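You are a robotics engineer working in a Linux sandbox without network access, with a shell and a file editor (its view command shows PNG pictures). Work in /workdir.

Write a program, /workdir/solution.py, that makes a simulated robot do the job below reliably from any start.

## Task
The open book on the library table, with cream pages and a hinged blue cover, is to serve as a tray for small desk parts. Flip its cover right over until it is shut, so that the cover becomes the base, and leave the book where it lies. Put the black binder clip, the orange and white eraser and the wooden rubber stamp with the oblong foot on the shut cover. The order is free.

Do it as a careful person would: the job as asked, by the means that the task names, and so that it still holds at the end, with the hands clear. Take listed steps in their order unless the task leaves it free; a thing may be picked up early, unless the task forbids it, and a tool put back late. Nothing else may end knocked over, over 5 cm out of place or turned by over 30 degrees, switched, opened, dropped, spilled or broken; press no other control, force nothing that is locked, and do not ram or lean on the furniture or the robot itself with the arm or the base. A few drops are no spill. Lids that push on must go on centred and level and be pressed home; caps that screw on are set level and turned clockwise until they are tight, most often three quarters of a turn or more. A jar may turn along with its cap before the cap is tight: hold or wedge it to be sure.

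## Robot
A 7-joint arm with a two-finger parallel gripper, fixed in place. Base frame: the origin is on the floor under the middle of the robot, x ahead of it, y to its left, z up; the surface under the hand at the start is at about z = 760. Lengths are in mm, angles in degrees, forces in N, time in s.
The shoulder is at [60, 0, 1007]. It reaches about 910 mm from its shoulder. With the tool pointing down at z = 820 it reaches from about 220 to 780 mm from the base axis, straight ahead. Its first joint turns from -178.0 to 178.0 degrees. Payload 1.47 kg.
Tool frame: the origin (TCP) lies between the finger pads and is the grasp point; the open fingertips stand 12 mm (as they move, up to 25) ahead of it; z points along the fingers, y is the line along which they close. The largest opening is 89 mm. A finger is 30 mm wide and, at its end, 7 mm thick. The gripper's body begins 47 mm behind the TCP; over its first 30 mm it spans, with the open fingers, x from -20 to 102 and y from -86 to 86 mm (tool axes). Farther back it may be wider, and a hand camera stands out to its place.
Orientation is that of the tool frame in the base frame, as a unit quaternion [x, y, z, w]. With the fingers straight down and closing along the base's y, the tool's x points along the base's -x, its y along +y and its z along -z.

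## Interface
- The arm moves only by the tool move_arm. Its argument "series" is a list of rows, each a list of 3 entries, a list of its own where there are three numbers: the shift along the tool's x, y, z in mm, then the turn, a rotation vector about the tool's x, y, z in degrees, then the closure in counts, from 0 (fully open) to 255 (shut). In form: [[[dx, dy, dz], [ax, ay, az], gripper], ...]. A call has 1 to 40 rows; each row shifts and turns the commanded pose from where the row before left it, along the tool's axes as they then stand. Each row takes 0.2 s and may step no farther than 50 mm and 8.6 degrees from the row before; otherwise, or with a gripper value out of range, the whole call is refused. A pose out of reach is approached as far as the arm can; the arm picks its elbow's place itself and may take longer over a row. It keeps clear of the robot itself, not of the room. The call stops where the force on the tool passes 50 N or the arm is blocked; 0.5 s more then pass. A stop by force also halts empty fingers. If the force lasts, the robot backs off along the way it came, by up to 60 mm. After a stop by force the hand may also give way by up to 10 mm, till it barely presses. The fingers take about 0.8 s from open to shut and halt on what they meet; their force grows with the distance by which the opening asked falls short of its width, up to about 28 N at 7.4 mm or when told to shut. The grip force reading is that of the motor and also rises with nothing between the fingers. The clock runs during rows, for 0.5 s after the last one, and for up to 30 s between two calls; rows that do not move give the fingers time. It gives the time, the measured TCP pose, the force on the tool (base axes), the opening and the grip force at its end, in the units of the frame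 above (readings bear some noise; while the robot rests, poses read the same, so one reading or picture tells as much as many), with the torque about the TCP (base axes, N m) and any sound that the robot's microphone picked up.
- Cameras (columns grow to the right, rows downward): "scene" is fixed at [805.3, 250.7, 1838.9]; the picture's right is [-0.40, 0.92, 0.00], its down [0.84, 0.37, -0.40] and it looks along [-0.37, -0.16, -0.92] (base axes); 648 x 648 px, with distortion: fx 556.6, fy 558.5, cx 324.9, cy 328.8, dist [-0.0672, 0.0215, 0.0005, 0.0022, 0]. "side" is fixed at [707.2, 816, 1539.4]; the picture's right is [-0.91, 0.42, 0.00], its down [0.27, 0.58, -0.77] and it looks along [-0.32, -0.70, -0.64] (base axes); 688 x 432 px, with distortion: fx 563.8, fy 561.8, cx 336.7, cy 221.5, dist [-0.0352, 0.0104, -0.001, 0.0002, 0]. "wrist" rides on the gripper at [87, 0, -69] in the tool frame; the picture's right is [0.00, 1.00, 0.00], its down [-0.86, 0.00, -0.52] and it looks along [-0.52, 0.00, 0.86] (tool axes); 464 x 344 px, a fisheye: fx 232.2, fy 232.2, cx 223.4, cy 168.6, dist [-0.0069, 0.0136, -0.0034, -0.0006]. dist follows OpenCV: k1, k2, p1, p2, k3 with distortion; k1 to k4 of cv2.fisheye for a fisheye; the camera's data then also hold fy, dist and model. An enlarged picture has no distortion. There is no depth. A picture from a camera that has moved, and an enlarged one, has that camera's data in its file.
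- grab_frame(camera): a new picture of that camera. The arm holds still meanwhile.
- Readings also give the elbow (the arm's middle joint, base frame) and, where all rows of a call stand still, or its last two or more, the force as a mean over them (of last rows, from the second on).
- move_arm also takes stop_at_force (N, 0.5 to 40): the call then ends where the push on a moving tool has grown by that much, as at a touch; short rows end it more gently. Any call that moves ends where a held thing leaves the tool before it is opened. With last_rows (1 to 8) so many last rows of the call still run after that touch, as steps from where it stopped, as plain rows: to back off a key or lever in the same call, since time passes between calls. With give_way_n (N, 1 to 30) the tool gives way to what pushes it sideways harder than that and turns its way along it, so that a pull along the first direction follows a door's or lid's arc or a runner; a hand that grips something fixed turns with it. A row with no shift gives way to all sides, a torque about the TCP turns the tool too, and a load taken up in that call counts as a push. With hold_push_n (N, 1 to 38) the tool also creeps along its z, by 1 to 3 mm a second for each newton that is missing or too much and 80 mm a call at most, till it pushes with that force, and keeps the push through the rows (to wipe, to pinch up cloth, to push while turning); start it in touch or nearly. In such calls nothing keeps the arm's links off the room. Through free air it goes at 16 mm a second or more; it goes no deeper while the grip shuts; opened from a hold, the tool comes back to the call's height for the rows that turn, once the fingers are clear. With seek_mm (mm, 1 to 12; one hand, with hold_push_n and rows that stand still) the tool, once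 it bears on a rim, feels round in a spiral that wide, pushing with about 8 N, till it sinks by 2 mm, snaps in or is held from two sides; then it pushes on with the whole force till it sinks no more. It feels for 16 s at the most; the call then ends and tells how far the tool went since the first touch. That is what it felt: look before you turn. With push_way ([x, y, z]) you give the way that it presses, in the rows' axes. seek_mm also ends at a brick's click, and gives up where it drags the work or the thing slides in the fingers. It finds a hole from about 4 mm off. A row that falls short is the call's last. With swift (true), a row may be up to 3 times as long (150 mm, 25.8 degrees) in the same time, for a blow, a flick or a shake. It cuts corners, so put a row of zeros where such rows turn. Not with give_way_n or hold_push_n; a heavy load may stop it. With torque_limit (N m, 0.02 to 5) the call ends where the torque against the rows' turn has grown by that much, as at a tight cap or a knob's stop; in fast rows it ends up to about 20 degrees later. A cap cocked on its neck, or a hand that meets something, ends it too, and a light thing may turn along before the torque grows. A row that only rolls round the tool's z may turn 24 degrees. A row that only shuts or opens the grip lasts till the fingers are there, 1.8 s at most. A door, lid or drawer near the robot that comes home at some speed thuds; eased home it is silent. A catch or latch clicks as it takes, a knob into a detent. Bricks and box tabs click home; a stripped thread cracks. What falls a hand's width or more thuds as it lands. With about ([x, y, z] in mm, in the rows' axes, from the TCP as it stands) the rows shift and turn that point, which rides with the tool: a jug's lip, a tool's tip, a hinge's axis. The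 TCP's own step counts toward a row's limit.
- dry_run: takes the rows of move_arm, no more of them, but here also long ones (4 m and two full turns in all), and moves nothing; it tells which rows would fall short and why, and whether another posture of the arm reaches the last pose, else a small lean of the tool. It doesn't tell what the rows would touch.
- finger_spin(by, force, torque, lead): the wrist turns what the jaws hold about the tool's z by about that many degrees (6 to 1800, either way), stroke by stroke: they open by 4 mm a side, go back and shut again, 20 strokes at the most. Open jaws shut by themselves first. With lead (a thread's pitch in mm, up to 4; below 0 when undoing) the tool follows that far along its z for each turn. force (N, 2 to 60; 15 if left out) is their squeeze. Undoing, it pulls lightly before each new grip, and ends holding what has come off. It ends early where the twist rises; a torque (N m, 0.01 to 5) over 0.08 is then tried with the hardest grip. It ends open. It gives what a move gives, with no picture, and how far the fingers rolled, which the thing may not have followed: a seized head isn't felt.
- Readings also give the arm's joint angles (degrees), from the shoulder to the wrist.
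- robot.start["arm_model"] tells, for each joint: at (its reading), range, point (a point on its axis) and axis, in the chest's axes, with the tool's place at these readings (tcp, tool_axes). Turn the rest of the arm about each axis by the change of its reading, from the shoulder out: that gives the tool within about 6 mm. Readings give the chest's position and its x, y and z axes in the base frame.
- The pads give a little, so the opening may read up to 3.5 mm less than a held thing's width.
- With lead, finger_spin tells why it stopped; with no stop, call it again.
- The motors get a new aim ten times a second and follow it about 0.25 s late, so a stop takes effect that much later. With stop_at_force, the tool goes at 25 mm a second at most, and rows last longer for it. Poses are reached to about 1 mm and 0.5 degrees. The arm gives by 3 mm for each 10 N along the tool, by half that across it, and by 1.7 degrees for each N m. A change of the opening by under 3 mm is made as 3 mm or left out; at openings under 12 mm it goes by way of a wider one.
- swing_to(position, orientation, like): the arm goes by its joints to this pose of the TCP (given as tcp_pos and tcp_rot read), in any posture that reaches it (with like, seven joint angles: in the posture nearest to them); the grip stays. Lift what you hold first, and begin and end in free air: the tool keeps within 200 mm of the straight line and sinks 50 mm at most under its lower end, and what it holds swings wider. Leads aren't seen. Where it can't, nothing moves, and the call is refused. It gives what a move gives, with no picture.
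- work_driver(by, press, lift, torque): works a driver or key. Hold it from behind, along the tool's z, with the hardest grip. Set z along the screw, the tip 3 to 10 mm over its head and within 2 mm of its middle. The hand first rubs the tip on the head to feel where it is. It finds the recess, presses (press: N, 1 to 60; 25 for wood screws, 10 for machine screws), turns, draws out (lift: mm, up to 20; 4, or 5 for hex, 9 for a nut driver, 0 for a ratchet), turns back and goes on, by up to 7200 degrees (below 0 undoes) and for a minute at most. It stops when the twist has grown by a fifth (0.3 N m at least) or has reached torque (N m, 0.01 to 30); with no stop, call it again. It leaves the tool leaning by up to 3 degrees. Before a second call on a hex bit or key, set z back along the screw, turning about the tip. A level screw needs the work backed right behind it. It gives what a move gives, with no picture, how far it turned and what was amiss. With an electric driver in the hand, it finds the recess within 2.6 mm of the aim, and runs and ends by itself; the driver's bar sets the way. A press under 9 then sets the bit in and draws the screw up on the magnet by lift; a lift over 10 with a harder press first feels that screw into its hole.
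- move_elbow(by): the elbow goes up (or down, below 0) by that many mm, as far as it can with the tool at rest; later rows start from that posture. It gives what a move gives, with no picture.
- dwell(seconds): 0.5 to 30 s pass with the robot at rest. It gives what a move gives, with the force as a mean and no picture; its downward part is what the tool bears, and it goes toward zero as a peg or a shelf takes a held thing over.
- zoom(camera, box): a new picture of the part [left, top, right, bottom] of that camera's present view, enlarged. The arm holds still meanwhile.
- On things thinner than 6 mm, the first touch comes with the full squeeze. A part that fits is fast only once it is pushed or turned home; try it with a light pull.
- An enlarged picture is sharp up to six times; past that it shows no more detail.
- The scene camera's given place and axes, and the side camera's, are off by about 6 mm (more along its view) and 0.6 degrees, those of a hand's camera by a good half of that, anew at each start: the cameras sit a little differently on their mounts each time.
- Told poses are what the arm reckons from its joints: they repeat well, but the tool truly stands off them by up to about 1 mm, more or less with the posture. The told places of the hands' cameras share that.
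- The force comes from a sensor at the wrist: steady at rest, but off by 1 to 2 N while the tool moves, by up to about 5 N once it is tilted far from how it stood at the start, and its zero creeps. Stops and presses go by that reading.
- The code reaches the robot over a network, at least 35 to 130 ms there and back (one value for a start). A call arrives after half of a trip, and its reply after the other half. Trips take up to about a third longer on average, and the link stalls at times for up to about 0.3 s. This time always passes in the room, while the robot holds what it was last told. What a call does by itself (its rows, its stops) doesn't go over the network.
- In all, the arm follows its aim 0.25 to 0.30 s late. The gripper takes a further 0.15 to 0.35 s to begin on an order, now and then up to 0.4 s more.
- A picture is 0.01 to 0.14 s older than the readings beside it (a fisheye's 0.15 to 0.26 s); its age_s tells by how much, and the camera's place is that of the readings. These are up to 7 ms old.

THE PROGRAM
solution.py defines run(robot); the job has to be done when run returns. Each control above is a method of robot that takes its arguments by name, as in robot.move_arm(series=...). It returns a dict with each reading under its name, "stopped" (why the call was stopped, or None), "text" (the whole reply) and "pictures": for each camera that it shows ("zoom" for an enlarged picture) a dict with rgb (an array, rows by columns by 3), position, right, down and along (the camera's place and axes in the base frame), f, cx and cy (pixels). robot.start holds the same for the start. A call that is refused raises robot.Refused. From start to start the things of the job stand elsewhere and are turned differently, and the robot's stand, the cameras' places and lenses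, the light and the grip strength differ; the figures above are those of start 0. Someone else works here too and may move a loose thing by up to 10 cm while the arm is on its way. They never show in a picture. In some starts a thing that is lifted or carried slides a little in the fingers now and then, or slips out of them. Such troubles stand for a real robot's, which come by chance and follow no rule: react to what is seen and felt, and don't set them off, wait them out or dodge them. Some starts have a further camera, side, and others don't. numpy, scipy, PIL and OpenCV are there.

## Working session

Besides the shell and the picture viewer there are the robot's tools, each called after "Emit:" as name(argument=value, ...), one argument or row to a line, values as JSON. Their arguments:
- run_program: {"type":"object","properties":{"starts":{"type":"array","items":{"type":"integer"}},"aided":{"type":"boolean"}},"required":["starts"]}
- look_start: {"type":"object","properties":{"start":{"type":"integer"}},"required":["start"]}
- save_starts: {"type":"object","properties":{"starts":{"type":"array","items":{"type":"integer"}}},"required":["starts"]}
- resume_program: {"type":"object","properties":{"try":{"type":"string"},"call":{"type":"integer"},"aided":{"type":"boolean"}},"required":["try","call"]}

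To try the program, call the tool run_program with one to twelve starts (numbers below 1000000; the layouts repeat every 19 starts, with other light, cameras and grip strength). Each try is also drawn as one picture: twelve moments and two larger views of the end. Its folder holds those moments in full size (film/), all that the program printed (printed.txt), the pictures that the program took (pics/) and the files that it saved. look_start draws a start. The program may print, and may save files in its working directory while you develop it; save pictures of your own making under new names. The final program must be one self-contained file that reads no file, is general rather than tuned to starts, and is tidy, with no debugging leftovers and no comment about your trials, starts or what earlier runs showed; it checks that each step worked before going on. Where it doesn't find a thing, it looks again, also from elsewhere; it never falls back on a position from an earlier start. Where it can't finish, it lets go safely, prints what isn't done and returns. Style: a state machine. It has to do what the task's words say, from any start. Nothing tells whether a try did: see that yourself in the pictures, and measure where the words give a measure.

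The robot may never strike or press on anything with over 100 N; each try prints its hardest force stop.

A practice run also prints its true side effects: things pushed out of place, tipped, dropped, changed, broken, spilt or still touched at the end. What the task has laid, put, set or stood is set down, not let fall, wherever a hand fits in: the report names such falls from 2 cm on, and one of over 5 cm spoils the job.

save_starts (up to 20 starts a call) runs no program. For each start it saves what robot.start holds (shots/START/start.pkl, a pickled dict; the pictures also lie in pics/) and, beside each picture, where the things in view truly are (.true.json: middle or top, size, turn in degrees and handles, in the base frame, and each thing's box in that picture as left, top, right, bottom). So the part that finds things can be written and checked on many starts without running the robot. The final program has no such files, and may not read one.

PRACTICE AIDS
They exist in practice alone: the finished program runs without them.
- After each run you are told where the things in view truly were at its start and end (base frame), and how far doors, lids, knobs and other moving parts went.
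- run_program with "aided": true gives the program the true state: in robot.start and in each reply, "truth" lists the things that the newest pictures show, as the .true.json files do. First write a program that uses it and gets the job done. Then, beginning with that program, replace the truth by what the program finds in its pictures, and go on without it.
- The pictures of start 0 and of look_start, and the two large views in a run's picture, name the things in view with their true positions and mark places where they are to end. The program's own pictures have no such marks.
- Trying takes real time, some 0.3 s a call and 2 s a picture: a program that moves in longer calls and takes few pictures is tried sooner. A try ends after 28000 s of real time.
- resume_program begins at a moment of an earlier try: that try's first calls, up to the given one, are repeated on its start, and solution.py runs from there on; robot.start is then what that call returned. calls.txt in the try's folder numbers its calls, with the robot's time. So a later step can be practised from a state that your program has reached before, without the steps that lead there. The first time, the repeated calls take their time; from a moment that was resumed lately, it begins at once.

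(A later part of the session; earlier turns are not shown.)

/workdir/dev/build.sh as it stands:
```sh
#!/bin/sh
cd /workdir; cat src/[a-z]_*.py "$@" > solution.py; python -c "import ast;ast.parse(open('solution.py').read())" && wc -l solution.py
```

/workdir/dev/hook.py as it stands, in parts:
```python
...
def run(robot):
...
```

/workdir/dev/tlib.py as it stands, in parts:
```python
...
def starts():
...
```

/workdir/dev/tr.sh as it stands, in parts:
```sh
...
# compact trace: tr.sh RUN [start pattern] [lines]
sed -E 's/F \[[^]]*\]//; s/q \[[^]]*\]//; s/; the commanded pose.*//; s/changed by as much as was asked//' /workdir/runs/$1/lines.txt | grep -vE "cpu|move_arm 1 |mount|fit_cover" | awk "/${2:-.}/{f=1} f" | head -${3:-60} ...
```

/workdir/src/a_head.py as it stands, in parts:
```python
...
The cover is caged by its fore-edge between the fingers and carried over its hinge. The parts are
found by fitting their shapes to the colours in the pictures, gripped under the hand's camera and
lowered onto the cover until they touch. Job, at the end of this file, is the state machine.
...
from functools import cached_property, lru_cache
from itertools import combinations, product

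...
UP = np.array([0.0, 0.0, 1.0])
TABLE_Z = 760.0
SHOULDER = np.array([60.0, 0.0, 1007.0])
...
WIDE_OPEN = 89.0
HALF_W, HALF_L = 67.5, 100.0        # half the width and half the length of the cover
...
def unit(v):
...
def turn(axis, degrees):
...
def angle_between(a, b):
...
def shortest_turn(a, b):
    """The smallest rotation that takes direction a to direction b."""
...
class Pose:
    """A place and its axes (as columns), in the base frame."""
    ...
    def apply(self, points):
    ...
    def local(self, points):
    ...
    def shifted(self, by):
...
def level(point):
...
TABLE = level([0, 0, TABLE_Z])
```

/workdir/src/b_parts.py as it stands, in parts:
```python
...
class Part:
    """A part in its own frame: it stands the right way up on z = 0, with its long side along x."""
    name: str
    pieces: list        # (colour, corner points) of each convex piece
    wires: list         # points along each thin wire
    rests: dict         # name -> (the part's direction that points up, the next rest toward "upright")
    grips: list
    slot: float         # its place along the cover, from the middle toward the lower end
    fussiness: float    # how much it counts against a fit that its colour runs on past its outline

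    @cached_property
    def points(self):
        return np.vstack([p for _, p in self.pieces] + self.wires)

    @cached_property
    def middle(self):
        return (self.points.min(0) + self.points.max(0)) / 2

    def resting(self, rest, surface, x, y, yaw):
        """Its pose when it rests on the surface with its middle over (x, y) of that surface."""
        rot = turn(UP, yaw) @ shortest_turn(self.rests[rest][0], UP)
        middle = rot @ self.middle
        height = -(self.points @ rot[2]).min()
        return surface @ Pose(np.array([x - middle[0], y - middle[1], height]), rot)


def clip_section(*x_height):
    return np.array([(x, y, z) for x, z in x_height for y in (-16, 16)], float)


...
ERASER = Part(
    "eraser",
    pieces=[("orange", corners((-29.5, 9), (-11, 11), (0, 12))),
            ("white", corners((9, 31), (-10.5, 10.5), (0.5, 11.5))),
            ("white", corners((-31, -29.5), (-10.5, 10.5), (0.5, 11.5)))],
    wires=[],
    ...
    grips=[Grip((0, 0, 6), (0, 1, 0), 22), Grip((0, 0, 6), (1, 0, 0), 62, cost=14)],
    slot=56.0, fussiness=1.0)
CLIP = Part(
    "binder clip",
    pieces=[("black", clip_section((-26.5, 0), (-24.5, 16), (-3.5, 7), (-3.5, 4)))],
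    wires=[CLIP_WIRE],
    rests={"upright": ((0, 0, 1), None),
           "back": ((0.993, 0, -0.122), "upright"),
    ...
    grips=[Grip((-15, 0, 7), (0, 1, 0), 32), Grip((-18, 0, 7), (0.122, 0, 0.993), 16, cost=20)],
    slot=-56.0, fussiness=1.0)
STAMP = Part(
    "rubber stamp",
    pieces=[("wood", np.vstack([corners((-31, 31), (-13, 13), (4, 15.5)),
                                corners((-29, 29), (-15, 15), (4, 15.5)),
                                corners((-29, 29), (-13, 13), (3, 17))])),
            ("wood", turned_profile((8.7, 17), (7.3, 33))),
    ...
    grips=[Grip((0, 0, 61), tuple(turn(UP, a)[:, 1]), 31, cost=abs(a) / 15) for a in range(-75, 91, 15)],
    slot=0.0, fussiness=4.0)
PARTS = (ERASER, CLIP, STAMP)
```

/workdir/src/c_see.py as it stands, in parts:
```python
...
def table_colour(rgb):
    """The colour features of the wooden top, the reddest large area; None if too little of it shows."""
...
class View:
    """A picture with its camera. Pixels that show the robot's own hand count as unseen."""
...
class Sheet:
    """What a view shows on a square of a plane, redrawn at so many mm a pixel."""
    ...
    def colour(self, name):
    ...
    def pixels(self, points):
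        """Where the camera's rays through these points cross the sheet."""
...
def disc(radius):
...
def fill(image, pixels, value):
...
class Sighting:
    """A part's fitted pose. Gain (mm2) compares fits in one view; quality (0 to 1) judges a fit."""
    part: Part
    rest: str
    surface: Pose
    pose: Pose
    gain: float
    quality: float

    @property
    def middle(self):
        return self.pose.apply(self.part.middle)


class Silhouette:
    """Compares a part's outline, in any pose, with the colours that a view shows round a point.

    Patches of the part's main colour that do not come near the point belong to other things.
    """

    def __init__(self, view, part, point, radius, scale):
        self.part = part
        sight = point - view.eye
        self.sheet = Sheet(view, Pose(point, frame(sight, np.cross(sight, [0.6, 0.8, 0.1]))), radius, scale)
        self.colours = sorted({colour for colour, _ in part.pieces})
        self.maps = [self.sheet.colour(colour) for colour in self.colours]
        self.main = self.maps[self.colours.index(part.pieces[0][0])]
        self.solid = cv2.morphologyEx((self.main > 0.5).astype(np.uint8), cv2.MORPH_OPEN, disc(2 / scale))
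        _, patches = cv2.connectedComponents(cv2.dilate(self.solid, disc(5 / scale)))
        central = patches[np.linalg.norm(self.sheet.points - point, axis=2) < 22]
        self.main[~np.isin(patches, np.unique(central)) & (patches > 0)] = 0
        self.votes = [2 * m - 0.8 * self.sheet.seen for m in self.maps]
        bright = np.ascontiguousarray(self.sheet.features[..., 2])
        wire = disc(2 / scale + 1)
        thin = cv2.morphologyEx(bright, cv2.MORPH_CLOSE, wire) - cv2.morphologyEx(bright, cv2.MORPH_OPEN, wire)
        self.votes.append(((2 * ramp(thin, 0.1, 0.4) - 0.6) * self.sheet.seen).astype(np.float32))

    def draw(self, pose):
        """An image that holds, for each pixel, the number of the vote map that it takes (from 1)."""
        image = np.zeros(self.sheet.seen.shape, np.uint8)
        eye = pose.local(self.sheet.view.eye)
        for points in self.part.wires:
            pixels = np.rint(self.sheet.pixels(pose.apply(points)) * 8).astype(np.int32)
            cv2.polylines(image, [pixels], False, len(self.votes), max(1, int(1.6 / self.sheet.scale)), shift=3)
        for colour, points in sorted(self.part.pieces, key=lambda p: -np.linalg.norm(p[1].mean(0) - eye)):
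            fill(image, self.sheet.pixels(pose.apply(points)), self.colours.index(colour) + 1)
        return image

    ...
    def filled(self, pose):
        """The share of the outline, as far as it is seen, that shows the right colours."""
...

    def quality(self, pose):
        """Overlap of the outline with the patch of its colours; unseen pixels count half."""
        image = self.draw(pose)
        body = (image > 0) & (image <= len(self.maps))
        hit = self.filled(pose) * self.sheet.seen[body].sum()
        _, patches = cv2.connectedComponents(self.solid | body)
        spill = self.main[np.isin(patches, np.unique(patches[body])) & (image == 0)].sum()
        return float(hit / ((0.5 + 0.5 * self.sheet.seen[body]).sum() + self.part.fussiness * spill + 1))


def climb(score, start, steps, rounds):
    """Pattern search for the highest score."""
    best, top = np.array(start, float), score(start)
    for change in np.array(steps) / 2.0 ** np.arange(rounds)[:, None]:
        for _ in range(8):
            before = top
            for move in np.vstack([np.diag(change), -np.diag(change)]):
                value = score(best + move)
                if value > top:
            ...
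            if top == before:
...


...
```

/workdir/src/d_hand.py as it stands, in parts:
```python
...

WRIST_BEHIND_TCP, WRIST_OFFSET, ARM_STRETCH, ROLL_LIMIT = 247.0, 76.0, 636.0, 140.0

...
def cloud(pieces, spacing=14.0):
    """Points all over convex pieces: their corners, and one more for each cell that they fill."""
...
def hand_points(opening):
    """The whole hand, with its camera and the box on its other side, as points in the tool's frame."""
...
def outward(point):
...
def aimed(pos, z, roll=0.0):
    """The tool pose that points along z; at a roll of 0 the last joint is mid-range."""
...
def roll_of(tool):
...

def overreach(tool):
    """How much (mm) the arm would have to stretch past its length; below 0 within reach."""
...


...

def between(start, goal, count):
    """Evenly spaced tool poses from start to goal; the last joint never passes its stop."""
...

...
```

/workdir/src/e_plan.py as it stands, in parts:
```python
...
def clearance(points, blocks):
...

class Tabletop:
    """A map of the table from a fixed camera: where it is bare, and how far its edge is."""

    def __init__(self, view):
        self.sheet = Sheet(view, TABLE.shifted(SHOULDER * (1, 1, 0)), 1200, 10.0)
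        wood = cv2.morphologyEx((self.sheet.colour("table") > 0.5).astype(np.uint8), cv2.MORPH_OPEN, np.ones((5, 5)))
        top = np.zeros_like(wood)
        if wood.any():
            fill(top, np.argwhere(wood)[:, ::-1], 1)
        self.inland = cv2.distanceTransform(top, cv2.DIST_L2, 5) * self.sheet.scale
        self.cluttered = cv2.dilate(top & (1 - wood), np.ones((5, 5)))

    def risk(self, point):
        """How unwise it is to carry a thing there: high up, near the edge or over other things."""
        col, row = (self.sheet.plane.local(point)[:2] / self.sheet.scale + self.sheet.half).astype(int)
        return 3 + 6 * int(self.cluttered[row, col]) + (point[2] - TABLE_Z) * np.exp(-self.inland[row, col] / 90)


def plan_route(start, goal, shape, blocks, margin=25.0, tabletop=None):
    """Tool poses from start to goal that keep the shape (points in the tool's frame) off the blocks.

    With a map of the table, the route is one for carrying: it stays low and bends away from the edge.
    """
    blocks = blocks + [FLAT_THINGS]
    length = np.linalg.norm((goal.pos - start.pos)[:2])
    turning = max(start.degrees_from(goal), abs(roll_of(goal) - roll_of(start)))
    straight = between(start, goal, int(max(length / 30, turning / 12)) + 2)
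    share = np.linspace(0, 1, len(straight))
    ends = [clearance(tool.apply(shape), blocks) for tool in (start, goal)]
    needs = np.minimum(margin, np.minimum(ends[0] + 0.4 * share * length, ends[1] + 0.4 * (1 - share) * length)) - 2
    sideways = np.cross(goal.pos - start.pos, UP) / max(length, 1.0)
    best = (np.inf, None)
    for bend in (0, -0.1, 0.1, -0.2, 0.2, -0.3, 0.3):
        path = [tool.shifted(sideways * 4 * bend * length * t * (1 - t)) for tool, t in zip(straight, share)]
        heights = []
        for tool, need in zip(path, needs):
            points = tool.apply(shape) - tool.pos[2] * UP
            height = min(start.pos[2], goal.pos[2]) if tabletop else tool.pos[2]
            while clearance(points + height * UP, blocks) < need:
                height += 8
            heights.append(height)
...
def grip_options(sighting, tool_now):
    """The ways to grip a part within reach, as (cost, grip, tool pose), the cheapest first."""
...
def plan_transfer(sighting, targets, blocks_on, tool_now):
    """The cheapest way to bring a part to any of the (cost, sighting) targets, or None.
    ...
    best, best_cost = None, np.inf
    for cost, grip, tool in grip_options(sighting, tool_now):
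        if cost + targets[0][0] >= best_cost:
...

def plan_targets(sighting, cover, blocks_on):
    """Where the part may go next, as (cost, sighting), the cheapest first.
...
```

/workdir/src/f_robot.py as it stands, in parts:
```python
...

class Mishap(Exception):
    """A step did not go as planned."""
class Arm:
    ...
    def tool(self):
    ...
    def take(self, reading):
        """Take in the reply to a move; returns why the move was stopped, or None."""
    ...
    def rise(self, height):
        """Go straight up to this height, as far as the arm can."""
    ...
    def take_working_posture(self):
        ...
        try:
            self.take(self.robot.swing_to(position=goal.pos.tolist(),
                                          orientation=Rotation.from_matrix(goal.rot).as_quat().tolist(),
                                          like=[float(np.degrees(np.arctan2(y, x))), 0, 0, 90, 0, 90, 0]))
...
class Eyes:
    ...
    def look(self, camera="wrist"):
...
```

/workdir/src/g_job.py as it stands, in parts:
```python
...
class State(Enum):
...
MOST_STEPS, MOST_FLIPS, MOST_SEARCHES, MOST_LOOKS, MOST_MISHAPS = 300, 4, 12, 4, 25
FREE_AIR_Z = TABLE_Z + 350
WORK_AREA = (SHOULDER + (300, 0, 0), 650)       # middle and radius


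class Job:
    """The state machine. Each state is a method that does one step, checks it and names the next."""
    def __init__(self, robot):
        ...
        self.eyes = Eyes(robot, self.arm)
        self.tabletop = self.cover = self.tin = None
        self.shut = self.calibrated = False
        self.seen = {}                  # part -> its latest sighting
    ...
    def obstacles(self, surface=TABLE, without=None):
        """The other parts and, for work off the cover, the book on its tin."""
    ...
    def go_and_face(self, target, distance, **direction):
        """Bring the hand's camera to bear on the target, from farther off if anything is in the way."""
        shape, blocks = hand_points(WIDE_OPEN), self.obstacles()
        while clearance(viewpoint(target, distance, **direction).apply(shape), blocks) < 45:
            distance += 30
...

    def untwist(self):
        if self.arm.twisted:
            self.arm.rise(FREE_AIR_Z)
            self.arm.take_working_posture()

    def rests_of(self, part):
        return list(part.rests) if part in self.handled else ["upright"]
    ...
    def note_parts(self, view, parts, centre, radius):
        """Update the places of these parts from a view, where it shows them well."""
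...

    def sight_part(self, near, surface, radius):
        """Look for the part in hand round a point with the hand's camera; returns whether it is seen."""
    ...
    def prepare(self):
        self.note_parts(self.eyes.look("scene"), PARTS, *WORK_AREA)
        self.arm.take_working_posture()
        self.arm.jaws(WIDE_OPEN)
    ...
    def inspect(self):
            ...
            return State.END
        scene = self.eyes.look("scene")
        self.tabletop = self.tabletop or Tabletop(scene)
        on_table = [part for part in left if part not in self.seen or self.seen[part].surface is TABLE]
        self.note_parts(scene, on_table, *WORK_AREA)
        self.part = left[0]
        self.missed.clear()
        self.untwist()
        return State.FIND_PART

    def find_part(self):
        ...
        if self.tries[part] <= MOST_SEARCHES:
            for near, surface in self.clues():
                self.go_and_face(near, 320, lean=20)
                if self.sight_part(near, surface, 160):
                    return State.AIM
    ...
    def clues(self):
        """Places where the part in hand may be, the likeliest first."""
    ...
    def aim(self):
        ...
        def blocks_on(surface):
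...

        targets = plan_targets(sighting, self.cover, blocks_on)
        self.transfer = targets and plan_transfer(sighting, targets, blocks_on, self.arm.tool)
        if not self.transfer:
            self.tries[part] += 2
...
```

View /workdir/pics/c3_a.png

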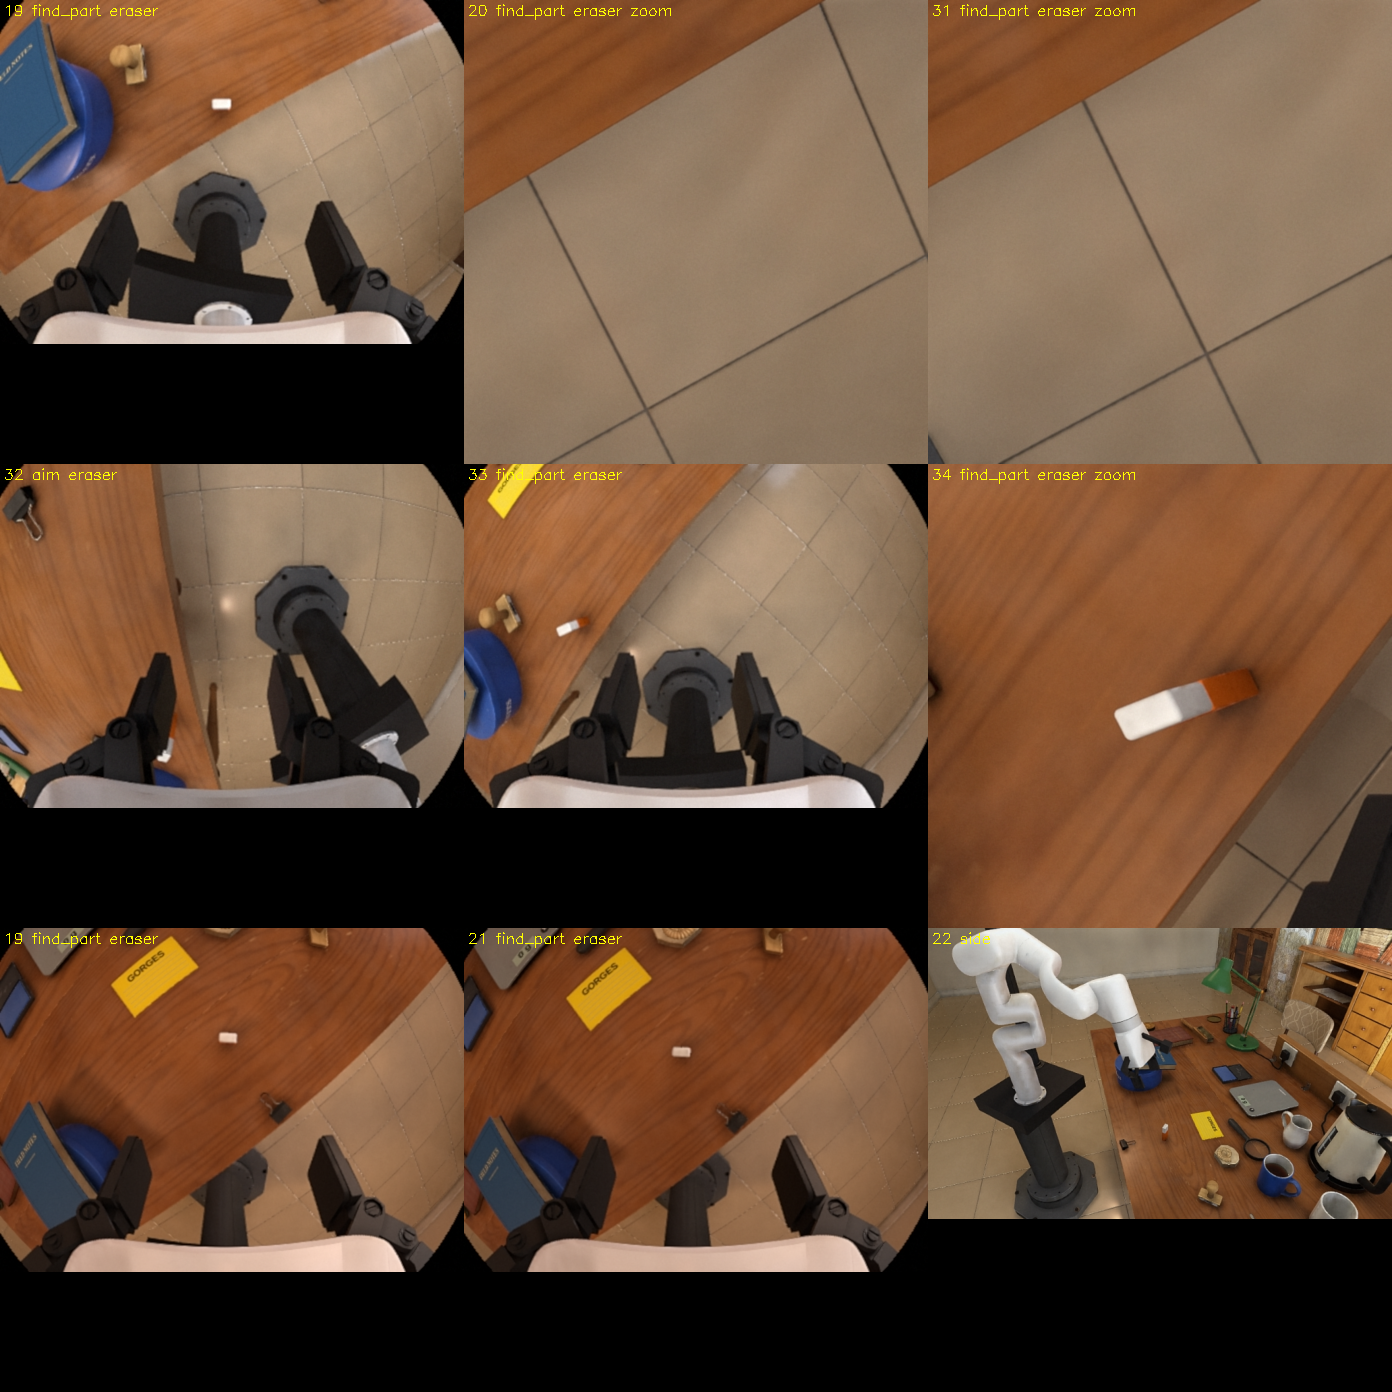

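```bash
cd /workdir && python - <<'E'
def sub(f,a,b):
    s=open(f).read(); assert s.count(a)==1,(f,a,s.count(a)); open(f,'w').write(s.replace(a,b))
def cut(f,a,b,new):
    s=open(f).read(); i=s.index(a); j=s.index(b,i) if b else len(s); open(f,'w').write(s[:i]+new+s[j:])
B='src/b_parts.py'; C='src/c_see.py'; D='src/d_hand.py'; E='src/e_plan.py'; F='src/f_robot.py'; G='src/g_job.py'
# --- quality
sub(C,'''        self.main = self.maps[self.colours.index(part.pieces[0][0])]
        self.solid = cv2.morphologyEx((self.main > 0.5).astype(np.uint8), cv2.MORPH_OPEN, disc(2 / scale))
        _, patches = cv2.connectedComponents(cv2.dilate(self.solid, disc(5 / scale)))
        central = patches[np.linalg.norm(self.sheet.points - point, axis=2) < 22]
        self.main[~np.isin(patches, np.unique(central)) & (patches > 0)] = 0
''','''        main = self.maps[self.colours.index(part.pieces[0][0])]
        _, patches = cv2.connectedComponents(cv2.dilate(self.solid(main), disc(5 / scale)))
        central = patches[np.linalg.norm(self.sheet.points - point, axis=2) < 22]
        main[~np.isin(patches, np.unique(central)) & (patches > 0)] = 0
''')
sub(C,'''    def draw(self, pose):''','''    def solid(self, colour):
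        return cv2.morphologyEx((colour > 0.5).astype(np.uint8), cv2.MORPH_OPEN, disc(2 / self.sheet.scale))

    def draw(self, pose):''')
cut(C,'    def quality(self, pose):','\n\ndef climb','''    def quality(self, pose):
        """Overlap of the outline with the patch of its colours; unseen pixels count half."""
        image = self.draw(pose)
        body = (image > 0) & (image <= len(self.maps))
        if not body.any():
            return 0.0
        hit = self.filled(pose) * self.sheet.seen[body].sum()
        commonest = self.maps[np.bincount(image[body]).argmax() - 1]
        _, patches = cv2.connectedComponents(self.solid(commonest) | body)
        spill = commonest[np.isin(patches, np.unique(patches[body])) & (image == 0)].sum()
        on_sheet = (np.abs(self.sheet.pixels(pose.apply(self.part.points)) / self.sheet.half - 1) < 1.1).all(1).mean()
        return float(on_sheet * hit / ((0.5 + 0.5 * self.sheet.seen[body]).sum() + self.part.fussiness * spill))
''')
# --- parts
cut(B,'    def resting(self','\n\ndef clip_section','''    def touching(self, up, surface, x, y, yaw):
        """Its pose on the surface, over (x, y) of it, with this direction of the part pointing up."""
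        rot = turn(UP, yaw) @ shortest_turn(up, UP)
        middle = rot @ self.middle
        height = -(self.points @ rot[2]).min()
        return surface @ Pose(np.array([x - middle[0], y - middle[1], height]), rot)

    def resting(self, rest, surface, x, y, yaw):
        return self.touching(self.rests[rest][0], surface, x, y, yaw)
''')
sub(B,'''    fussiness: float    #''','''    settles: float      # the tilt from which it falls into its next rest by itself
    fussiness: float    #''')
sub(B,'slot=56.0, ','slot=56.0, settles=36.0, '); sub(B,'slot=-56.0, ','slot=-56.0, settles=40.0, '); sub(B,'slot=0.0, ','slot=0.0, settles=12.0, ')
# --- reach
sub(D,'WRIST_BEHIND_TCP, WRIST_OFFSET, ARM_STRETCH, ROLL_LIMIT = 247.0, 76.0, 636.0, 140.0','''WRIST_BEHIND_TCP, WRIST_OFFSET, ROLL_LIMIT = 247.0, 76.0, 140.0
UPPER_ARM, FOREARM, FOREARM_KINK, ARM_STRETCH = 298.0, 351.0, 12.7, 636.0''')
cut(D,'def overreach','def between','''def wrist_of(tool):
    """Where the wrist is, from the shoulder."""
    behind = tool.pos - WRIST_BEHIND_TCP * tool.z - SHOULDER
    return behind - WRIST_OFFSET * unit(behind - (behind @ tool.z) * tool.z)


def overreach(tool):
    """How much (mm) the arm would have to stretch past its length; below 0 within reach."""
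    return np.linalg.norm(wrist_of(tool)) - ARM_STRETCH


def wrist_bend(tool):
    """How far the tool is bent down from the line of the forearm; near 0 the wrist flips over."""
    wrist = wrist_of(tool)
    reach = np.linalg.norm(wrist)
    droop = np.degrees(np.arccos(np.clip((reach**2 + FOREARM**2 - UPPER_ARM**2) / (2 * reach * FOREARM), -1, 1)))
    return 90 - angle_between(tool.z, turn(np.cross(UP, wrist), droop + FOREARM_KINK + 90) @ wrist)


def reachable(*tools):
    return all(overreach(t) <= 0 and abs(roll_of(t)) <= ROLL_LIMIT and wrist_bend(t) >= 14 for t in tools)


''')
# --- robot
cut(F,'    @property\n    def twisted','        try:\n            self.take(self.robot.swing_to','''    @property
    def twisted(self):
        """Whether the elbow or the wrist has wandered so far that a joint may run into its stop."""
        _, _, upper_arm, _, forearm, bend, _ = self.reading["joint angles"]
        return abs(upper_arm) > 30 or abs(forearm) > 100 or bend < 0

    def take_working_posture(self):
        """Rise into free air and point down, with the elbow up and the last joint mid-range."""
        self.rise(FREE_AIR_Z)
        x, y, _ = out = outward(self.tool.pos)
        goal = aimed(self.tool.pos - max(0.0, (self.tool.pos - SHOULDER) @ out - 500) * out, -UP)
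''')
sub(F,'''class Mishap(''','''FREE_AIR_Z = TABLE_Z + 350


class Mishap(''')
sub(G,'FREE_AIR_Z = TABLE_Z + 350\n','')
cut(G,'    def untwist(self):','    def rests_of','')
sub(G,'''        shape, blocks = hand_points(WIDE_OPEN), self.obstacles()
''','''        if self.arm.twisted:
            self.arm.take_working_posture()
        shape, blocks = hand_points(WIDE_OPEN), self.obstacles()
''')
sub(G,'''        self.untwist()
        return State.FIND_PART''','''        return State.FIND_PART''')
sub(G,'''                self.untwist()
''','''                if self.arm.twisted:
                    self.arm.take_working_posture()
''')
sub(G,'''            for near, surface in self.clues():
                self.go_and_face(near, 320, lean=20)
''','''            for (near, surface), sideways in zip(self.clues(), cycle((0, 25, -25))):
                self.go_and_face(near, 320, lean=20, sideways=sideways)
''')
sub('src/a_head.py','import combinations, product','import combinations, cycle, product')
# --- targets
cut(E,'def plan_targets',None,'''def free_targets(part, rest, surface, poses, blocks):
    """Those of the (cost, pose) pairs where the part has room, as (cost, sighting), the cheapest first."""
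    body, targets = cloud([points for _, points in part.pieces] + part.wires), []
    outline = np.inf if surface is TABLE else np.array([HALF_W, HALF_L]) - 14
    for cost, pose in poses:
        gap = clearance(pose.apply(body), blocks)
        if gap > 6 and (np.abs(surface.local(pose.apply(part.points))[:, :2]) < outline).all():
            targets.append((cost + 2 * max(0.0, 18 - gap), Sighting(part, rest, surface, pose, 0.0, 0.0)))
    return sorted(targets, key=lambda target: target[0])


def on_cover(part, rest, cover):
    """Poses on the cover as (cost, pose): best in the part's own slot, and crosswise to the slope."""
    slot = part.slot * -np.sign(cover.rot[2, 1])
    return [(0.4 * abs(x) + 0.6 * abs(y - slot) + 25 * abs(np.sin(np.radians(yaw))), part.resting(rest, cover, x, y, yaw))
            for x, y, yaw in product((0, -24, 24), range(-70, 71, 14), range(0, 360, 30))]


def on_table(sighting, rest, spots):
    """Poses at these spots as (cost, pose): in the rest, or so near to it that the part falls into it."""
    part = sighting.part
    now, then = (np.array(part.rests[name][0], float) for name in (sighting.rest, rest))
    ups = [(0.0, then)]
    if rest != sighting.rest:
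        ups += [(tilt, turn(np.cross(then, now), tilt) @ then) for tilt in (part.settles / 2, part.settles)]
    return [(0.7 * tilt + 0.1 * np.linalg.norm((spot - sighting.middle)[:2]), part.touching(up, TABLE, *spot[:2], yaw))
            for spot, (tilt, up), yaw in product(spots, ups, range(0, 360, 20))]


def plan_next_move(sighting, cover, tabletop, blocks_on, tool_now):
    """The transfer that gets the part farthest toward standing on the cover, or None.

    A fallen part is first turned toward upright on the table, if need be at a handier spot.
    """
    part, rest = sighting.part, sighting.rest
    better = part.rests[rest][1]
    spots = tabletop.handy_spots()
    here = [sighting.middle] if sighting.surface is TABLE and tabletop.is_inland(sighting.middle) else []
    choices = []
    if better is None or sighting.surface is not TABLE:
        choices.append((better or rest, cover, on_cover(part, better or rest, cover)))
    if better is not None:
        choices.append((better, TABLE, on_table(sighting, better, here + spots)))
    if sighting.surface is TABLE:
        elsewhere = [spot for spot in spots if np.linalg.norm(spot - sighting.middle) > 80]
        choices.append((rest, TABLE, on_table(sighting, rest, elsewhere[:1])))
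    for goal, surface, poses in choices:
        targets = free_targets(part, goal, surface, poses, blocks_on(surface))
        transfer = targets and plan_transfer(sighting, targets, blocks_on, tool_now)
        if transfer:
            return transfer
    return None
''')
cut(E,'class Tabletop:','def plan_route','''class Tabletop:
    """A map of the table from the fixed camera: where it is bare, and how far its edge is."""

    SCALE, RADIUS = 10.0, 1200
    PLANE = TABLE.shifted(SHOULDER * (1, 1, 0))

    def __init__(self):
        self.bare = self.inland = self.room = self.points = None

    def update(self, view):
        sheet = Sheet(view, self.PLANE, self.RADIUS, self.SCALE)
        wood = cv2.morphologyEx((sheet.colour("table") > 0.5).astype(np.uint8), cv2.MORPH_OPEN, np.ones((5, 5)))
        self.bare = wood if self.bare is None else self.bare | wood
        top = np.zeros_like(wood)
        if self.bare.any():
            fill(top, np.argwhere(self.bare)[:, ::-1], 1)
        self.inland, self.room = (cv2.distanceTransform(area, cv2.DIST_L2, 5) * self.SCALE for area in (top, self.bare))
        self.points = sheet.points

    def cell(self, point):
        col, row = ((self.PLANE.local(point)[:2] + self.RADIUS) / self.SCALE).round().astype(int)
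        return row, col

    def is_inland(self, point):
        return self.inland[self.cell(point)] > 55

    def risk(self, point):
        """How unwise it is to carry a thing there: high up, near the edge or over other things."""
        inland, room = self.inland[self.cell(point)], self.room[self.cell(point)]
        return 3 + 6 * (room < min(inland, 25)) + (point[2] - TABLE_Z) * np.exp(-inland / 90)

    def handy_spots(self, count=3):
        """Roomy places on the bare table, at a distance where the hand can tilt every way."""
        distance = np.linalg.norm((self.points - SHOULDER)[..., :2], axis=2)
        merit, spots = np.minimum(self.room, 110) - 0.3 * np.abs(distance - 560), []
        for _ in range(count):
            row, col = np.unravel_index(merit.argmax(), merit.shape)
            if self.room[row, col] > 55 and distance[row, col] < 750:
                spots.append(self.points[row, col])
            cv2.circle(merit, (int(col), int(row)), 9, -1e3, -1)
        return spots


''')
sub(E,'for cost, grip, tool in grip_options(sighting, tool_now):','for cost, grip, tool in grip_options(sighting, tool_now)[:400]:')
sub(G,'''        targets = plan_targets(sighting, self.cover, blocks_on)
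        self.transfer = targets and plan_transfer(sighting, targets, blocks_on, self.arm.tool)
''','''        self.transfer = plan_next_move(sighting, self.cover, self.tabletop, blocks_on, self.arm.tool)
''')
sub(G,'''        self.tabletop = self.cover = self.tin = None
''','''        self.tabletop = Tabletop()
        self.cover = self.tin = None
''')
sub(G,'''        scene = self.eyes.look("scene")
        self.tabletop = self.tabletop or Tabletop(scene)
        on_table = [part for part in left if part not in self.seen or self.seen[part].surface is TABLE]
        self.note_parts(scene, on_table, *WORK_AREA)
''','''        self.take_stock([part for part in left if part not in found])
''')
sub(G,'''        self.note_parts(self.eyes.look("scene"), PARTS, *WORK_AREA)
''','''        self.take_stock(PARTS)
''')
sub(G,'''    def sight_part(self''','''    def take_stock(self, parts):
        scene = self.eyes.look("scene")
        self.tabletop.update(scene)
        self.note_parts(scene, parts, *WORK_AREA)

    def sight_part(self''')
E
cat > dev/t17.py <<'E'
from tlib import *
import re
# check wrist_bend against logged joint 6
for f in sorted(glob.glob('/workdir/runs/015_start1[0-3]/log.pkl')):
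    qs={}
    for l in open(f.replace('log.pkl','lines.txt')):
        m=re.search(r'(\[[-0-9., ]+\]) F .* q (\[[-0-9, ]+\])',l)
        if m: qs[tuple(np.round(eval(m[1]),1))]=eval(m[2])
    print([(round(wrist_bend(Pose(p,R))),qs[tuple(np.round(p,1))][5],qs[tuple(np.round(p,1))][4]) for tag,_,_,o,p,R,m in pickle.load(open(f,'rb')) if tuple(np.round(p,1)) in qs and 'zoom' not in tag and tag!='scene'])
ims=[]
for k,s,T in list(starts())[:12]:
    pic=s['pictures']['scene']; t=Tabletop(); t.update(View(pic,table_colour(pic['rgb'])))
    im=np.dstack([np.clip(t.room*2,0,255),np.clip(t.inland,0,255),t.bare*100]).astype(np.uint8)
    for p in t.handy_spots(): r,c=t.cell(p); cv2.circle(im,(int(c),int(r)),2,(0,0,255),-1)
    cv2.circle(im,(120,120),2,(255,255,255),-1); ims.append(im[40:,100:]); print(k,[p[:2].round().tolist() for p in t.handy_spots()])
cv2.imwrite('/workdir/pics/c3_b.png',cv2.resize(np.vstack([np.hstack(ims[:6]),np.hstack(ims[6:])]),None,fx=1.6,fy=1.6))
E
cd dev; python t17.py;  python t14.py '/workdir/runs/01[056]_*/log.pkl'
```

```text
[(70, 70, 1), (71, 71, 1), (64, 76, 21), (64, 75, -21), (47, 98, -52), (77, 77, 1), (40, 40, -3), (55, 55, 5), (43, 43, 7), (76, 76, 0), (41, 42, -8), (51, 51, 4), (41, 41, -8), (51, 51, 4), (38, 38, 7), (75, 75, 0), (59, 60, 15), (38, 40, 19), (37, 38, 19), (75, 75, -2)]
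[(69, 69, 3), (72, 72, 4), (65, 77, 22), (65, 75, -17), (49, 100, -53), (77, 78, 6), (40, 40, -2), (62, 65, 15), (49, 52, 18), (75, 75, -2), (40, 40, -7), (56, 57, 10), (45, 46, 15), (75, 75, -9), (47, 48, -6), (55, 55, 1), (42, 42, 4), (74, 74, 1)]
[(65, 66, 9), (70, 71, 8), (64, 77, 26), (64, 73, -13), (53, 106, -52), (77, 79, 11), (48, 50, -14), (47, 47, -1), (30, 30, 4), (75, 75, -1), (43, 45, -20), (49, 50, 12), (36, 39, 23), (75, 81, -25), (45, 45, -4), (64, 66, 17), (53, 55, 20), (75, 75, -6)]
0 [[610.0, 110.0], [150.0, 550.0], [630.0, 200.0]]
1 [[620.0, 110.0], [150.0, 580.0], [630.0, 200.0]]
2 [[640.0, 60.0], [120.0, 550.0], [660.0, 150.0]]
3 [[590.0, 120.0], [570.0, 310.0], [570.0, 210.0]]
4 [[70.0, 560.0], [600.0, 60.0], [160.0, 550.0]]
5 [[590.0, 180.0], [80.0, 560.0], [620.0, 270.0]]
6 [[600.0, 120.0], [140.0, 540.0], [650.0, 210.0]]
7 [[590.0, 170.0], [630.0, 20.0], [190.0, 520.0]]
8 [[70.0, 560.0], [610.0, 110.0], [160.0, 540.0]]
9 [[160.0, 530.0], [640.0, 280.0], [590.0, -10.0]]
10 [[170.0, 550.0], [100.0, 610.0], [680.0, 30.0]]
11 [[680.0, 0.0], [250.0, 500.0], [610.0, 60.0]]
eraser true upright 45 q [0.27 0.88 0.92 0.95 0.95] fill [0.78 0.88 0.93 0.97 0.97] spill [0.   0.   0.01 0.03 0.06]
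eraser true fallen 1 q [0.91 0.91 0.91 0.91 0.91] fill [0.9 0.9 0.9 0.9 0.9] spill [0. 0. 0. 0. 0.]
eraser DECOY upright 1 q [0.17 0.17 0.17 0.17 0.17] fill [0.23 0.23 0.23 0.23 0.23] spill [0. 0. 0. 0. 0.]
eraser DECOY fallen 10 q [0.01 0.03 0.04 0.05 0.05] fill [0.49 0.49 0.51 0.62 0.64] spill [0. 0. 0. 0. 0.]
binder clip true upright 36 q [0.73 0.83 0.9  0.94 0.94] fill [0.74 0.83 0.91 0.96 0.99] spill [0.   0.   0.01 0.03 0.06]
binder clip true fallen 11 q [0.73 0.77 0.84 0.88 0.93] fill [0.77 0.77 0.84 0.93 0.94] spill [0.   0.   0.01 0.05 0.07]
binder clip DECOY upright 7 q [0.17 0.18 0.25 0.51 0.6 ] fill [0.97 0.98 0.99 1.   1.  ] spill [2.26 2.33 2.93 4.1  4.13]
binder clip DECOY fallen 1 q [0. 0. 0. 0. 0.] fill [0. 0. 0. 0. 0.] spill [0. 0. 0. 0. 0.]
rubber stamp true upright 27 q [0.73 0.82 0.95 0.96 0.97] fill [0.74 0.82 0.95 0.97 0.97] spill [0.   0.   0.   0.01 0.01]
rubber stamp true fallen 20 q [0.64 0.69 0.79 0.87 0.92] fill [0.5  0.72 0.78 0.88 0.93] spill [0.   0.   0.   0.01 0.16]
```

View /workdir/pics/c3_b.png

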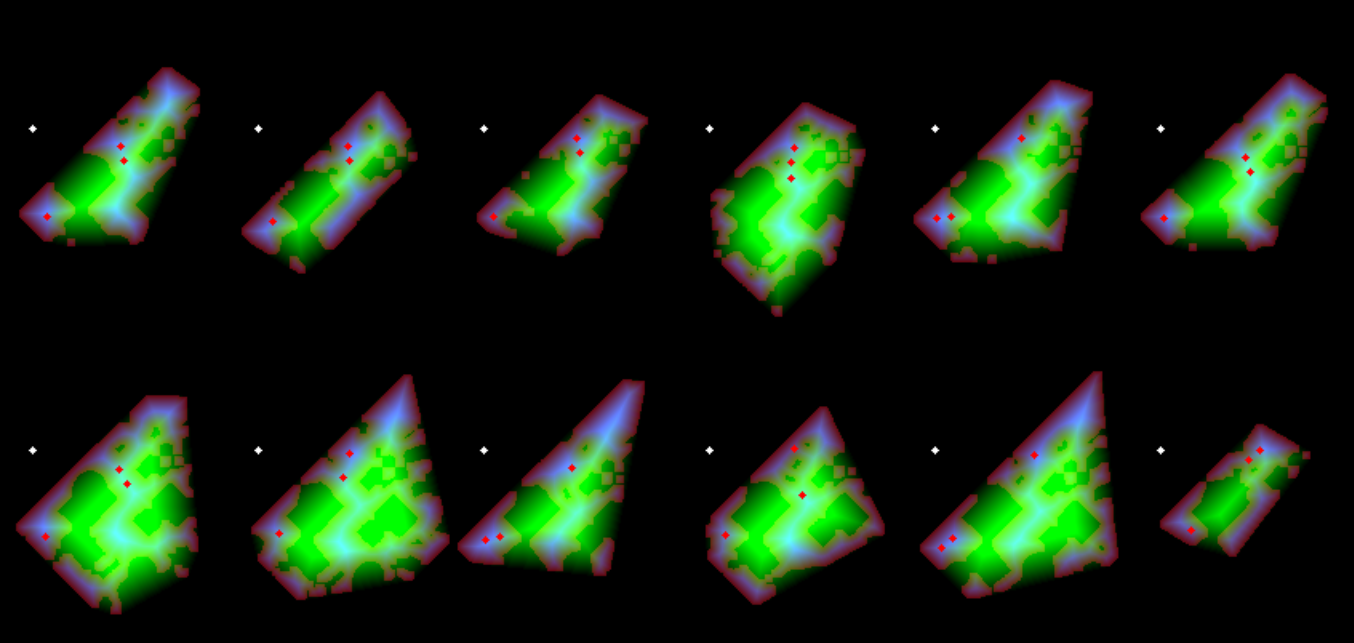

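```bash
cd /workdir && python - <<'E'
def sub(f,a,b):
    s=open(f).read(); assert s.count(a)==1,(f,a,s.count(a)); open(f,'w').write(s.replace(a,b))
E='src/e_plan.py'
sub(E,'''    def handy_spots(self, count=3):
        """Roomy places on the bare table, at a distance where the hand can tilt every way."""
        distance = np.linalg.norm((self.points - SHOULDER)[..., :2], axis=2)
        merit, spots = np.minimum(self.room, 110) - 0.3 * np.abs(distance - 560), []
''','''    def handy_spots(self, near, count=3):
        """Roomy places on the bare table near a point, at a distance where the hand can tilt every way."""
        distance, way = (np.linalg.norm((self.points - point)[..., :2], axis=2) for point in (SHOULDER, near))
        merit, spots = np.minimum(self.room, 100) - 0.3 * np.abs(distance - 560) - 0.15 * way, []
''')
sub(E,'tabletop.handy_spots()','tabletop.handy_spots(sighting.middle)')
E
cat > dev/x1.py <<'E'


# experiment: lay each part down in a fallen rest first (table or cover), then let the job right it
def experiment(job):
    global plan_next_move
    rng = np.random.default_rng(int(abs(job.arm.tool.pos.sum() * 10)))
    real = plan_next_move; done = set(); choice = {}
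    for p in PARTS:
        rests = {ERASER: ['left side', 'left side', 'sleeve end', 'right side'], CLIP: ['back'], STAMP: ['label up', 'label down', 'short side']}[p]
        choice[p] = (rests[rng.integers(len(rests))], rng.random() < ON_COVER)
    print({p.name: c for p, c in choice.items()})
    def fake(sighting, cover, tabletop, blocks_on, tool):
        p = sighting.part
        if p in done: return real(sighting, cover, tabletop, blocks_on, tool)
        rest, on = choice[p]; keep = p.settles; p.settles = min(keep, 24)
        poses = on_table(sighting, rest, [sighting.middle] + tabletop.handy_spots(sighting.middle))
        p.settles = keep
        if on:
            poses = [(c, cover @ level([0, p.slot * 0.6 * -np.sign(cover.rot[2, 1]), 0] - TABLE.pos - sighting.middle * (1, 1, 0)) @ q) for c, q in poses[:54]]
        s = cover if on else TABLE
        t = free_targets(p, rest, s, poses, blocks_on(s))
        t = t and plan_transfer(sighting, t, blocks_on, tool)
        if t: return t
        print('cannot lay', p.name); done.add(p); return real(sighting, cover, tabletop, blocks_on, tool)
    plan_next_move = fake
    sd = Job.set_down
    def set_down(self):
        done.add(self.part); return sd(self)
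    Job.set_down = set_down
    job.run()
ON_COVER = 0.0
E
dev/build.sh dev/hook.py dev/x1.py
```

```text
1604 solution.py
```

Emit:
run_program(
  starts=[19,20,24,26],
  aided=true,
)

```text
start 19: the program ran to its end; ended at 271 s after 148 calls; force stops 0; side effects: eraser tipped; binder clip tipped; picture: runs/017_start19/film.png
truly, at the start (base frame, mm): book cover middle [390.0, 375.0, 883.0], turned to 185.0 degrees (shut 0.0, open 185.0); binder clip middle [745.0, -38.0, 768.0], turned -167.0 degrees; eraser middle [626.0, -43.0, 766.0], turned -17.0 degrees; rubber stamp middle [763.0, -211.0, 799.0], turned 118.0 degrees
truly, at the end (base frame, mm): book cover middle [486.0, 279.0, 882.0], turned to -0.0 degrees (shut 0.0, open 185.0); binder clip middle [450.0, 241.0, 895.0], turned -135.0 degrees; eraser middle [529.0, 319.0, 878.0], turned -46.0 degrees; rubber stamp middle [495.0, 284.0, 921.0], turned 133.0 degrees; book middle [482.0, 280.0, 869.0], turned -46.0 degrees; lid middle [443.0, 267.0, 847.0], turned -45.0 degrees; biscuit tin middle [443.0, 267.0, 802.0], turned -45.0 degrees
truly, parts that move: book cover turns from 0 (shut) to 185 (open) degrees: 185 at the start, -0 to 185 on the way, -0 at the end; kitchen scale tare button slides from 0 (shut) to 2 (open) mm: -0 at the start, -0 to -0 on the way, -0 at the end; kettle switch turns from 0 (shut) to 14 (open) degrees: 0 at the start, 0 to 0 on the way, 0 at the end
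{'eraser': ('left side', False), 'binder clip': ('back', False), 'rubber stamp': ('short side', False)}
cannot lay rubber stamp
Done: the book is shut, with all three parts on it.
pr fb ca sh in fp ai ai gr ca se fp ai ai gr ca se in fp ai ai gr ca se fp ai ai gr ca se fp ai ai gr ca se in fp ai ai gr ca se in

start 20: the program ran to its end; ended at 410 s after 206 calls; force stops 0; side effects: binder clip tipped; picture: runs/017_start20/film.png
truly, at the start (base frame, mm): book cover middle [354.0, 481.0, 883.0], turned to 185.0 degrees (shut 0.0, open 185.0); binder clip middle [738.0, -7.0, 768.0], turned 64.0 degrees; eraser middle [486.0, 114.0, 766.0], turned -164.0 degrees; rubber stamp middle [521.0, 260.0, 799.0], turned 23.0 degrees; lid middle [408.0, 373.0, 848.0], turned -45.0 degrees
truly, at the end (base frame, mm): book cover middle [451.0, 385.0, 882.0], turned to -0.0 degrees (shut 0.0, open 185.0); binder clip middle [413.0, 348.0, 895.0], turned 45.0 degrees; eraser middle [491.0, 424.0, 878.0], turned -46.0 degrees; rubber stamp middle [452.0, 388.0, 922.0], turned 133.0 degrees; book middle [447.0, 386.0, 869.0], turned -46.0 degrees; lid middle [408.0, 373.0, 847.0], turned -45.0 degrees; biscuit tin middle [408.0, 373.0, 802.0], turned -45.0 degrees
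truly, parts that move: book cover turns from 0 (shut) to 185 (open) degrees: 185 at the start, -0 to 185 on the way, -0 at the end; kitchen scale tare button slides from 0 (shut) to 2 (open) mm: -0 at the start, -0 to -0 on the way, -0 at the end; middle table drawer slides from 0 (shut) to 281 (open) mm: 0 at the start, 0 to 0 on the way, 0 at the end; kettle switch turns from 0 (shut) to 14 (open) degrees: 0 at the start, 0 to 0 on the way, 0 at the end
{'eraser': ('left side', False), 'binder clip': ('back', False), 'rubber stamp': ('label up', False)}
CARRY: the part slipped out of the fingers
Done: the book is shut, with all three parts on it.
pr fb ca sh in fp ai ai gr ca se fp ai ai gr ca se fp ai ai gr ca se in fp ai ai gr ca se fp ai ai ai ai gr ca re in fp ai ai gr ca se in fp ai ai gr ca se fp ai ai gr ca se fp ai ai gr ca se in

start 24: the program ran to its end; ended at 333 s after 169 calls; force stops 0; side effects: none; picture: runs/017_start24/film.png
truly, at the start (base frame, mm): book cover middle [354.0, 410.0, 883.0], turned to 185.0 degrees (shut 0.0, open 185.0); binder clip middle [568.0, -36.0, 768.0], turned -38.0 degrees; eraser middle [662.0, 46.0, 766.0], turned 142.0 degrees; rubber stamp middle [870.0, -92.0, 799.0], turned 1.0 degrees; book middle [446.0, 316.0, 870.0], turned -45.0 degrees; lid middle [408.0, 302.0, 848.0], turned -45.0 degrees; biscuit tin middle [408.0, 302.0, 802.0], turned -45.0 degrees
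truly, at the end (base frame, mm): book cover middle [451.0, 314.0, 882.0], turned to -0.0 degrees (shut 0.0, open 185.0); binder clip middle [413.0, 278.0, 902.0], turned 45.0 degrees; eraser middle [491.0, 355.0, 878.0], turned 134.0 degrees; rubber stamp middle [459.0, 317.0, 921.0], turned -46.0 degrees; book middle [446.0, 315.0, 869.0], turned -46.0 degrees; lid middle [408.0, 302.0, 847.0], turned -45.0 degrees; biscuit tin middle [408.0, 302.0, 802.0], turned -45.0 degrees
truly, parts that move: book cover turns from 0 (shut) to 185 (open) degrees: 185 at the start, -0 to 185 on the way, -0 at the end; kitchen scale tare button slides from 0 (shut) to 2 (open) mm: -0 at the start, -0 to -0 on the way, -0 at the end; kettle switch turns from 0 (shut) to 14 (open) degrees: 0 at the start, 0 to 0 on the way, 0 at the end; kettle lid turns from 0 (shut) to 82 (open) degrees: -0 at the start, -0 to -0 on the way, -0 at the end
{'eraser': ('left side', False), 'binder clip': ('back', False), 'rubber stamp': ('label up', False)}
cannot lay rubber stamp
Done: the book is shut, with all three parts on it.
pr fb ca sh in fp ai ai gr ca se fp ai ai gr ca se fp ai ai gr ca se in fp ai ai gr ca se fp ai ai gr ca se fp ai ai gr ca se in fp ai ai ai gr ca se in

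start 26: the program ran to its end; ended at 417 s after 213 calls; force stops 0; side effects: none; picture: runs/017_start26/film.png
truly, at the start (base frame, mm): book cover middle [354.0, 410.0, 883.0], turned to 185.0 degrees (shut 0.0, open 185.0); binder clip middle [508.0, 40.0, 768.0], turned -174.0 degrees; eraser middle [806.0, 7.0, 766.0], turned 87.0 degrees; rubber stamp middle [706.0, -139.0, 799.0], turned -103.0 degrees; book middle [446.0, 316.0, 870.0], turned -45.0 degrees; lid middle [408.0, 302.0, 848.0], turned -45.0 degrees; biscuit tin middle [408.0, 302.0, 802.0], turned -45.0 degrees
truly, at the end (base frame, mm): book cover middle [451.0, 314.0, 882.0], turned to -0.0 degrees (shut 0.0, open 185.0); binder clip middle [414.0, 276.0, 902.0], turned -135.0 degrees; eraser middle [491.0, 353.0, 878.0], turned -46.0 degrees; rubber stamp middle [457.0, 318.0, 921.0], turned -43.0 degrees; book middle [446.0, 315.0, 869.0], turned -45.0 degrees; lid middle [408.0, 302.0, 847.0], turned -45.0 degrees; biscuit tin middle [408.0, 302.0, 802.0], turned -45.0 degrees
truly, parts that move: book cover turns from 0 (shut) to 185 (open) degrees: 185 at the start, -0 to 185 on the way, -0 at the end; kitchen scale tare button slides from 0 (shut) to 2 (open) mm: -0 at the start, -0 to -0 on the way, -0 at the end; kettle switch turns from 0 (shut) to 14 (open) degrees: 0 at the start, 0 to 0 on the way, 0 at the end; middle table drawer slides from 0 (shut) to 281 (open) mm: 0 at the start, 0 to 0 on the way, 0 at the end; right table drawer slides from 0 (shut) to 281 (open) mm: 0 at the start, 0 to 0 on the way, 0 at the end
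{'eraser': ('left side', False), 'binder clip': ('back', False), 'rubber stamp': ('short side', False)}
GRIP: the eraser was not between the fingers
Done: the book is shut, with all three parts on it.
pr fb ca sh in fp ai ai gr ca se fp ai ai gr fp ai ai gr ca se fp ai ai gr ca se in fp ai ai gr ca se fp ai ai ai gr ca se fp ai ai gr ca se in fp ai ai ai gr ca se fp ai ai gr ca se fp ai ai gr ca se in
```

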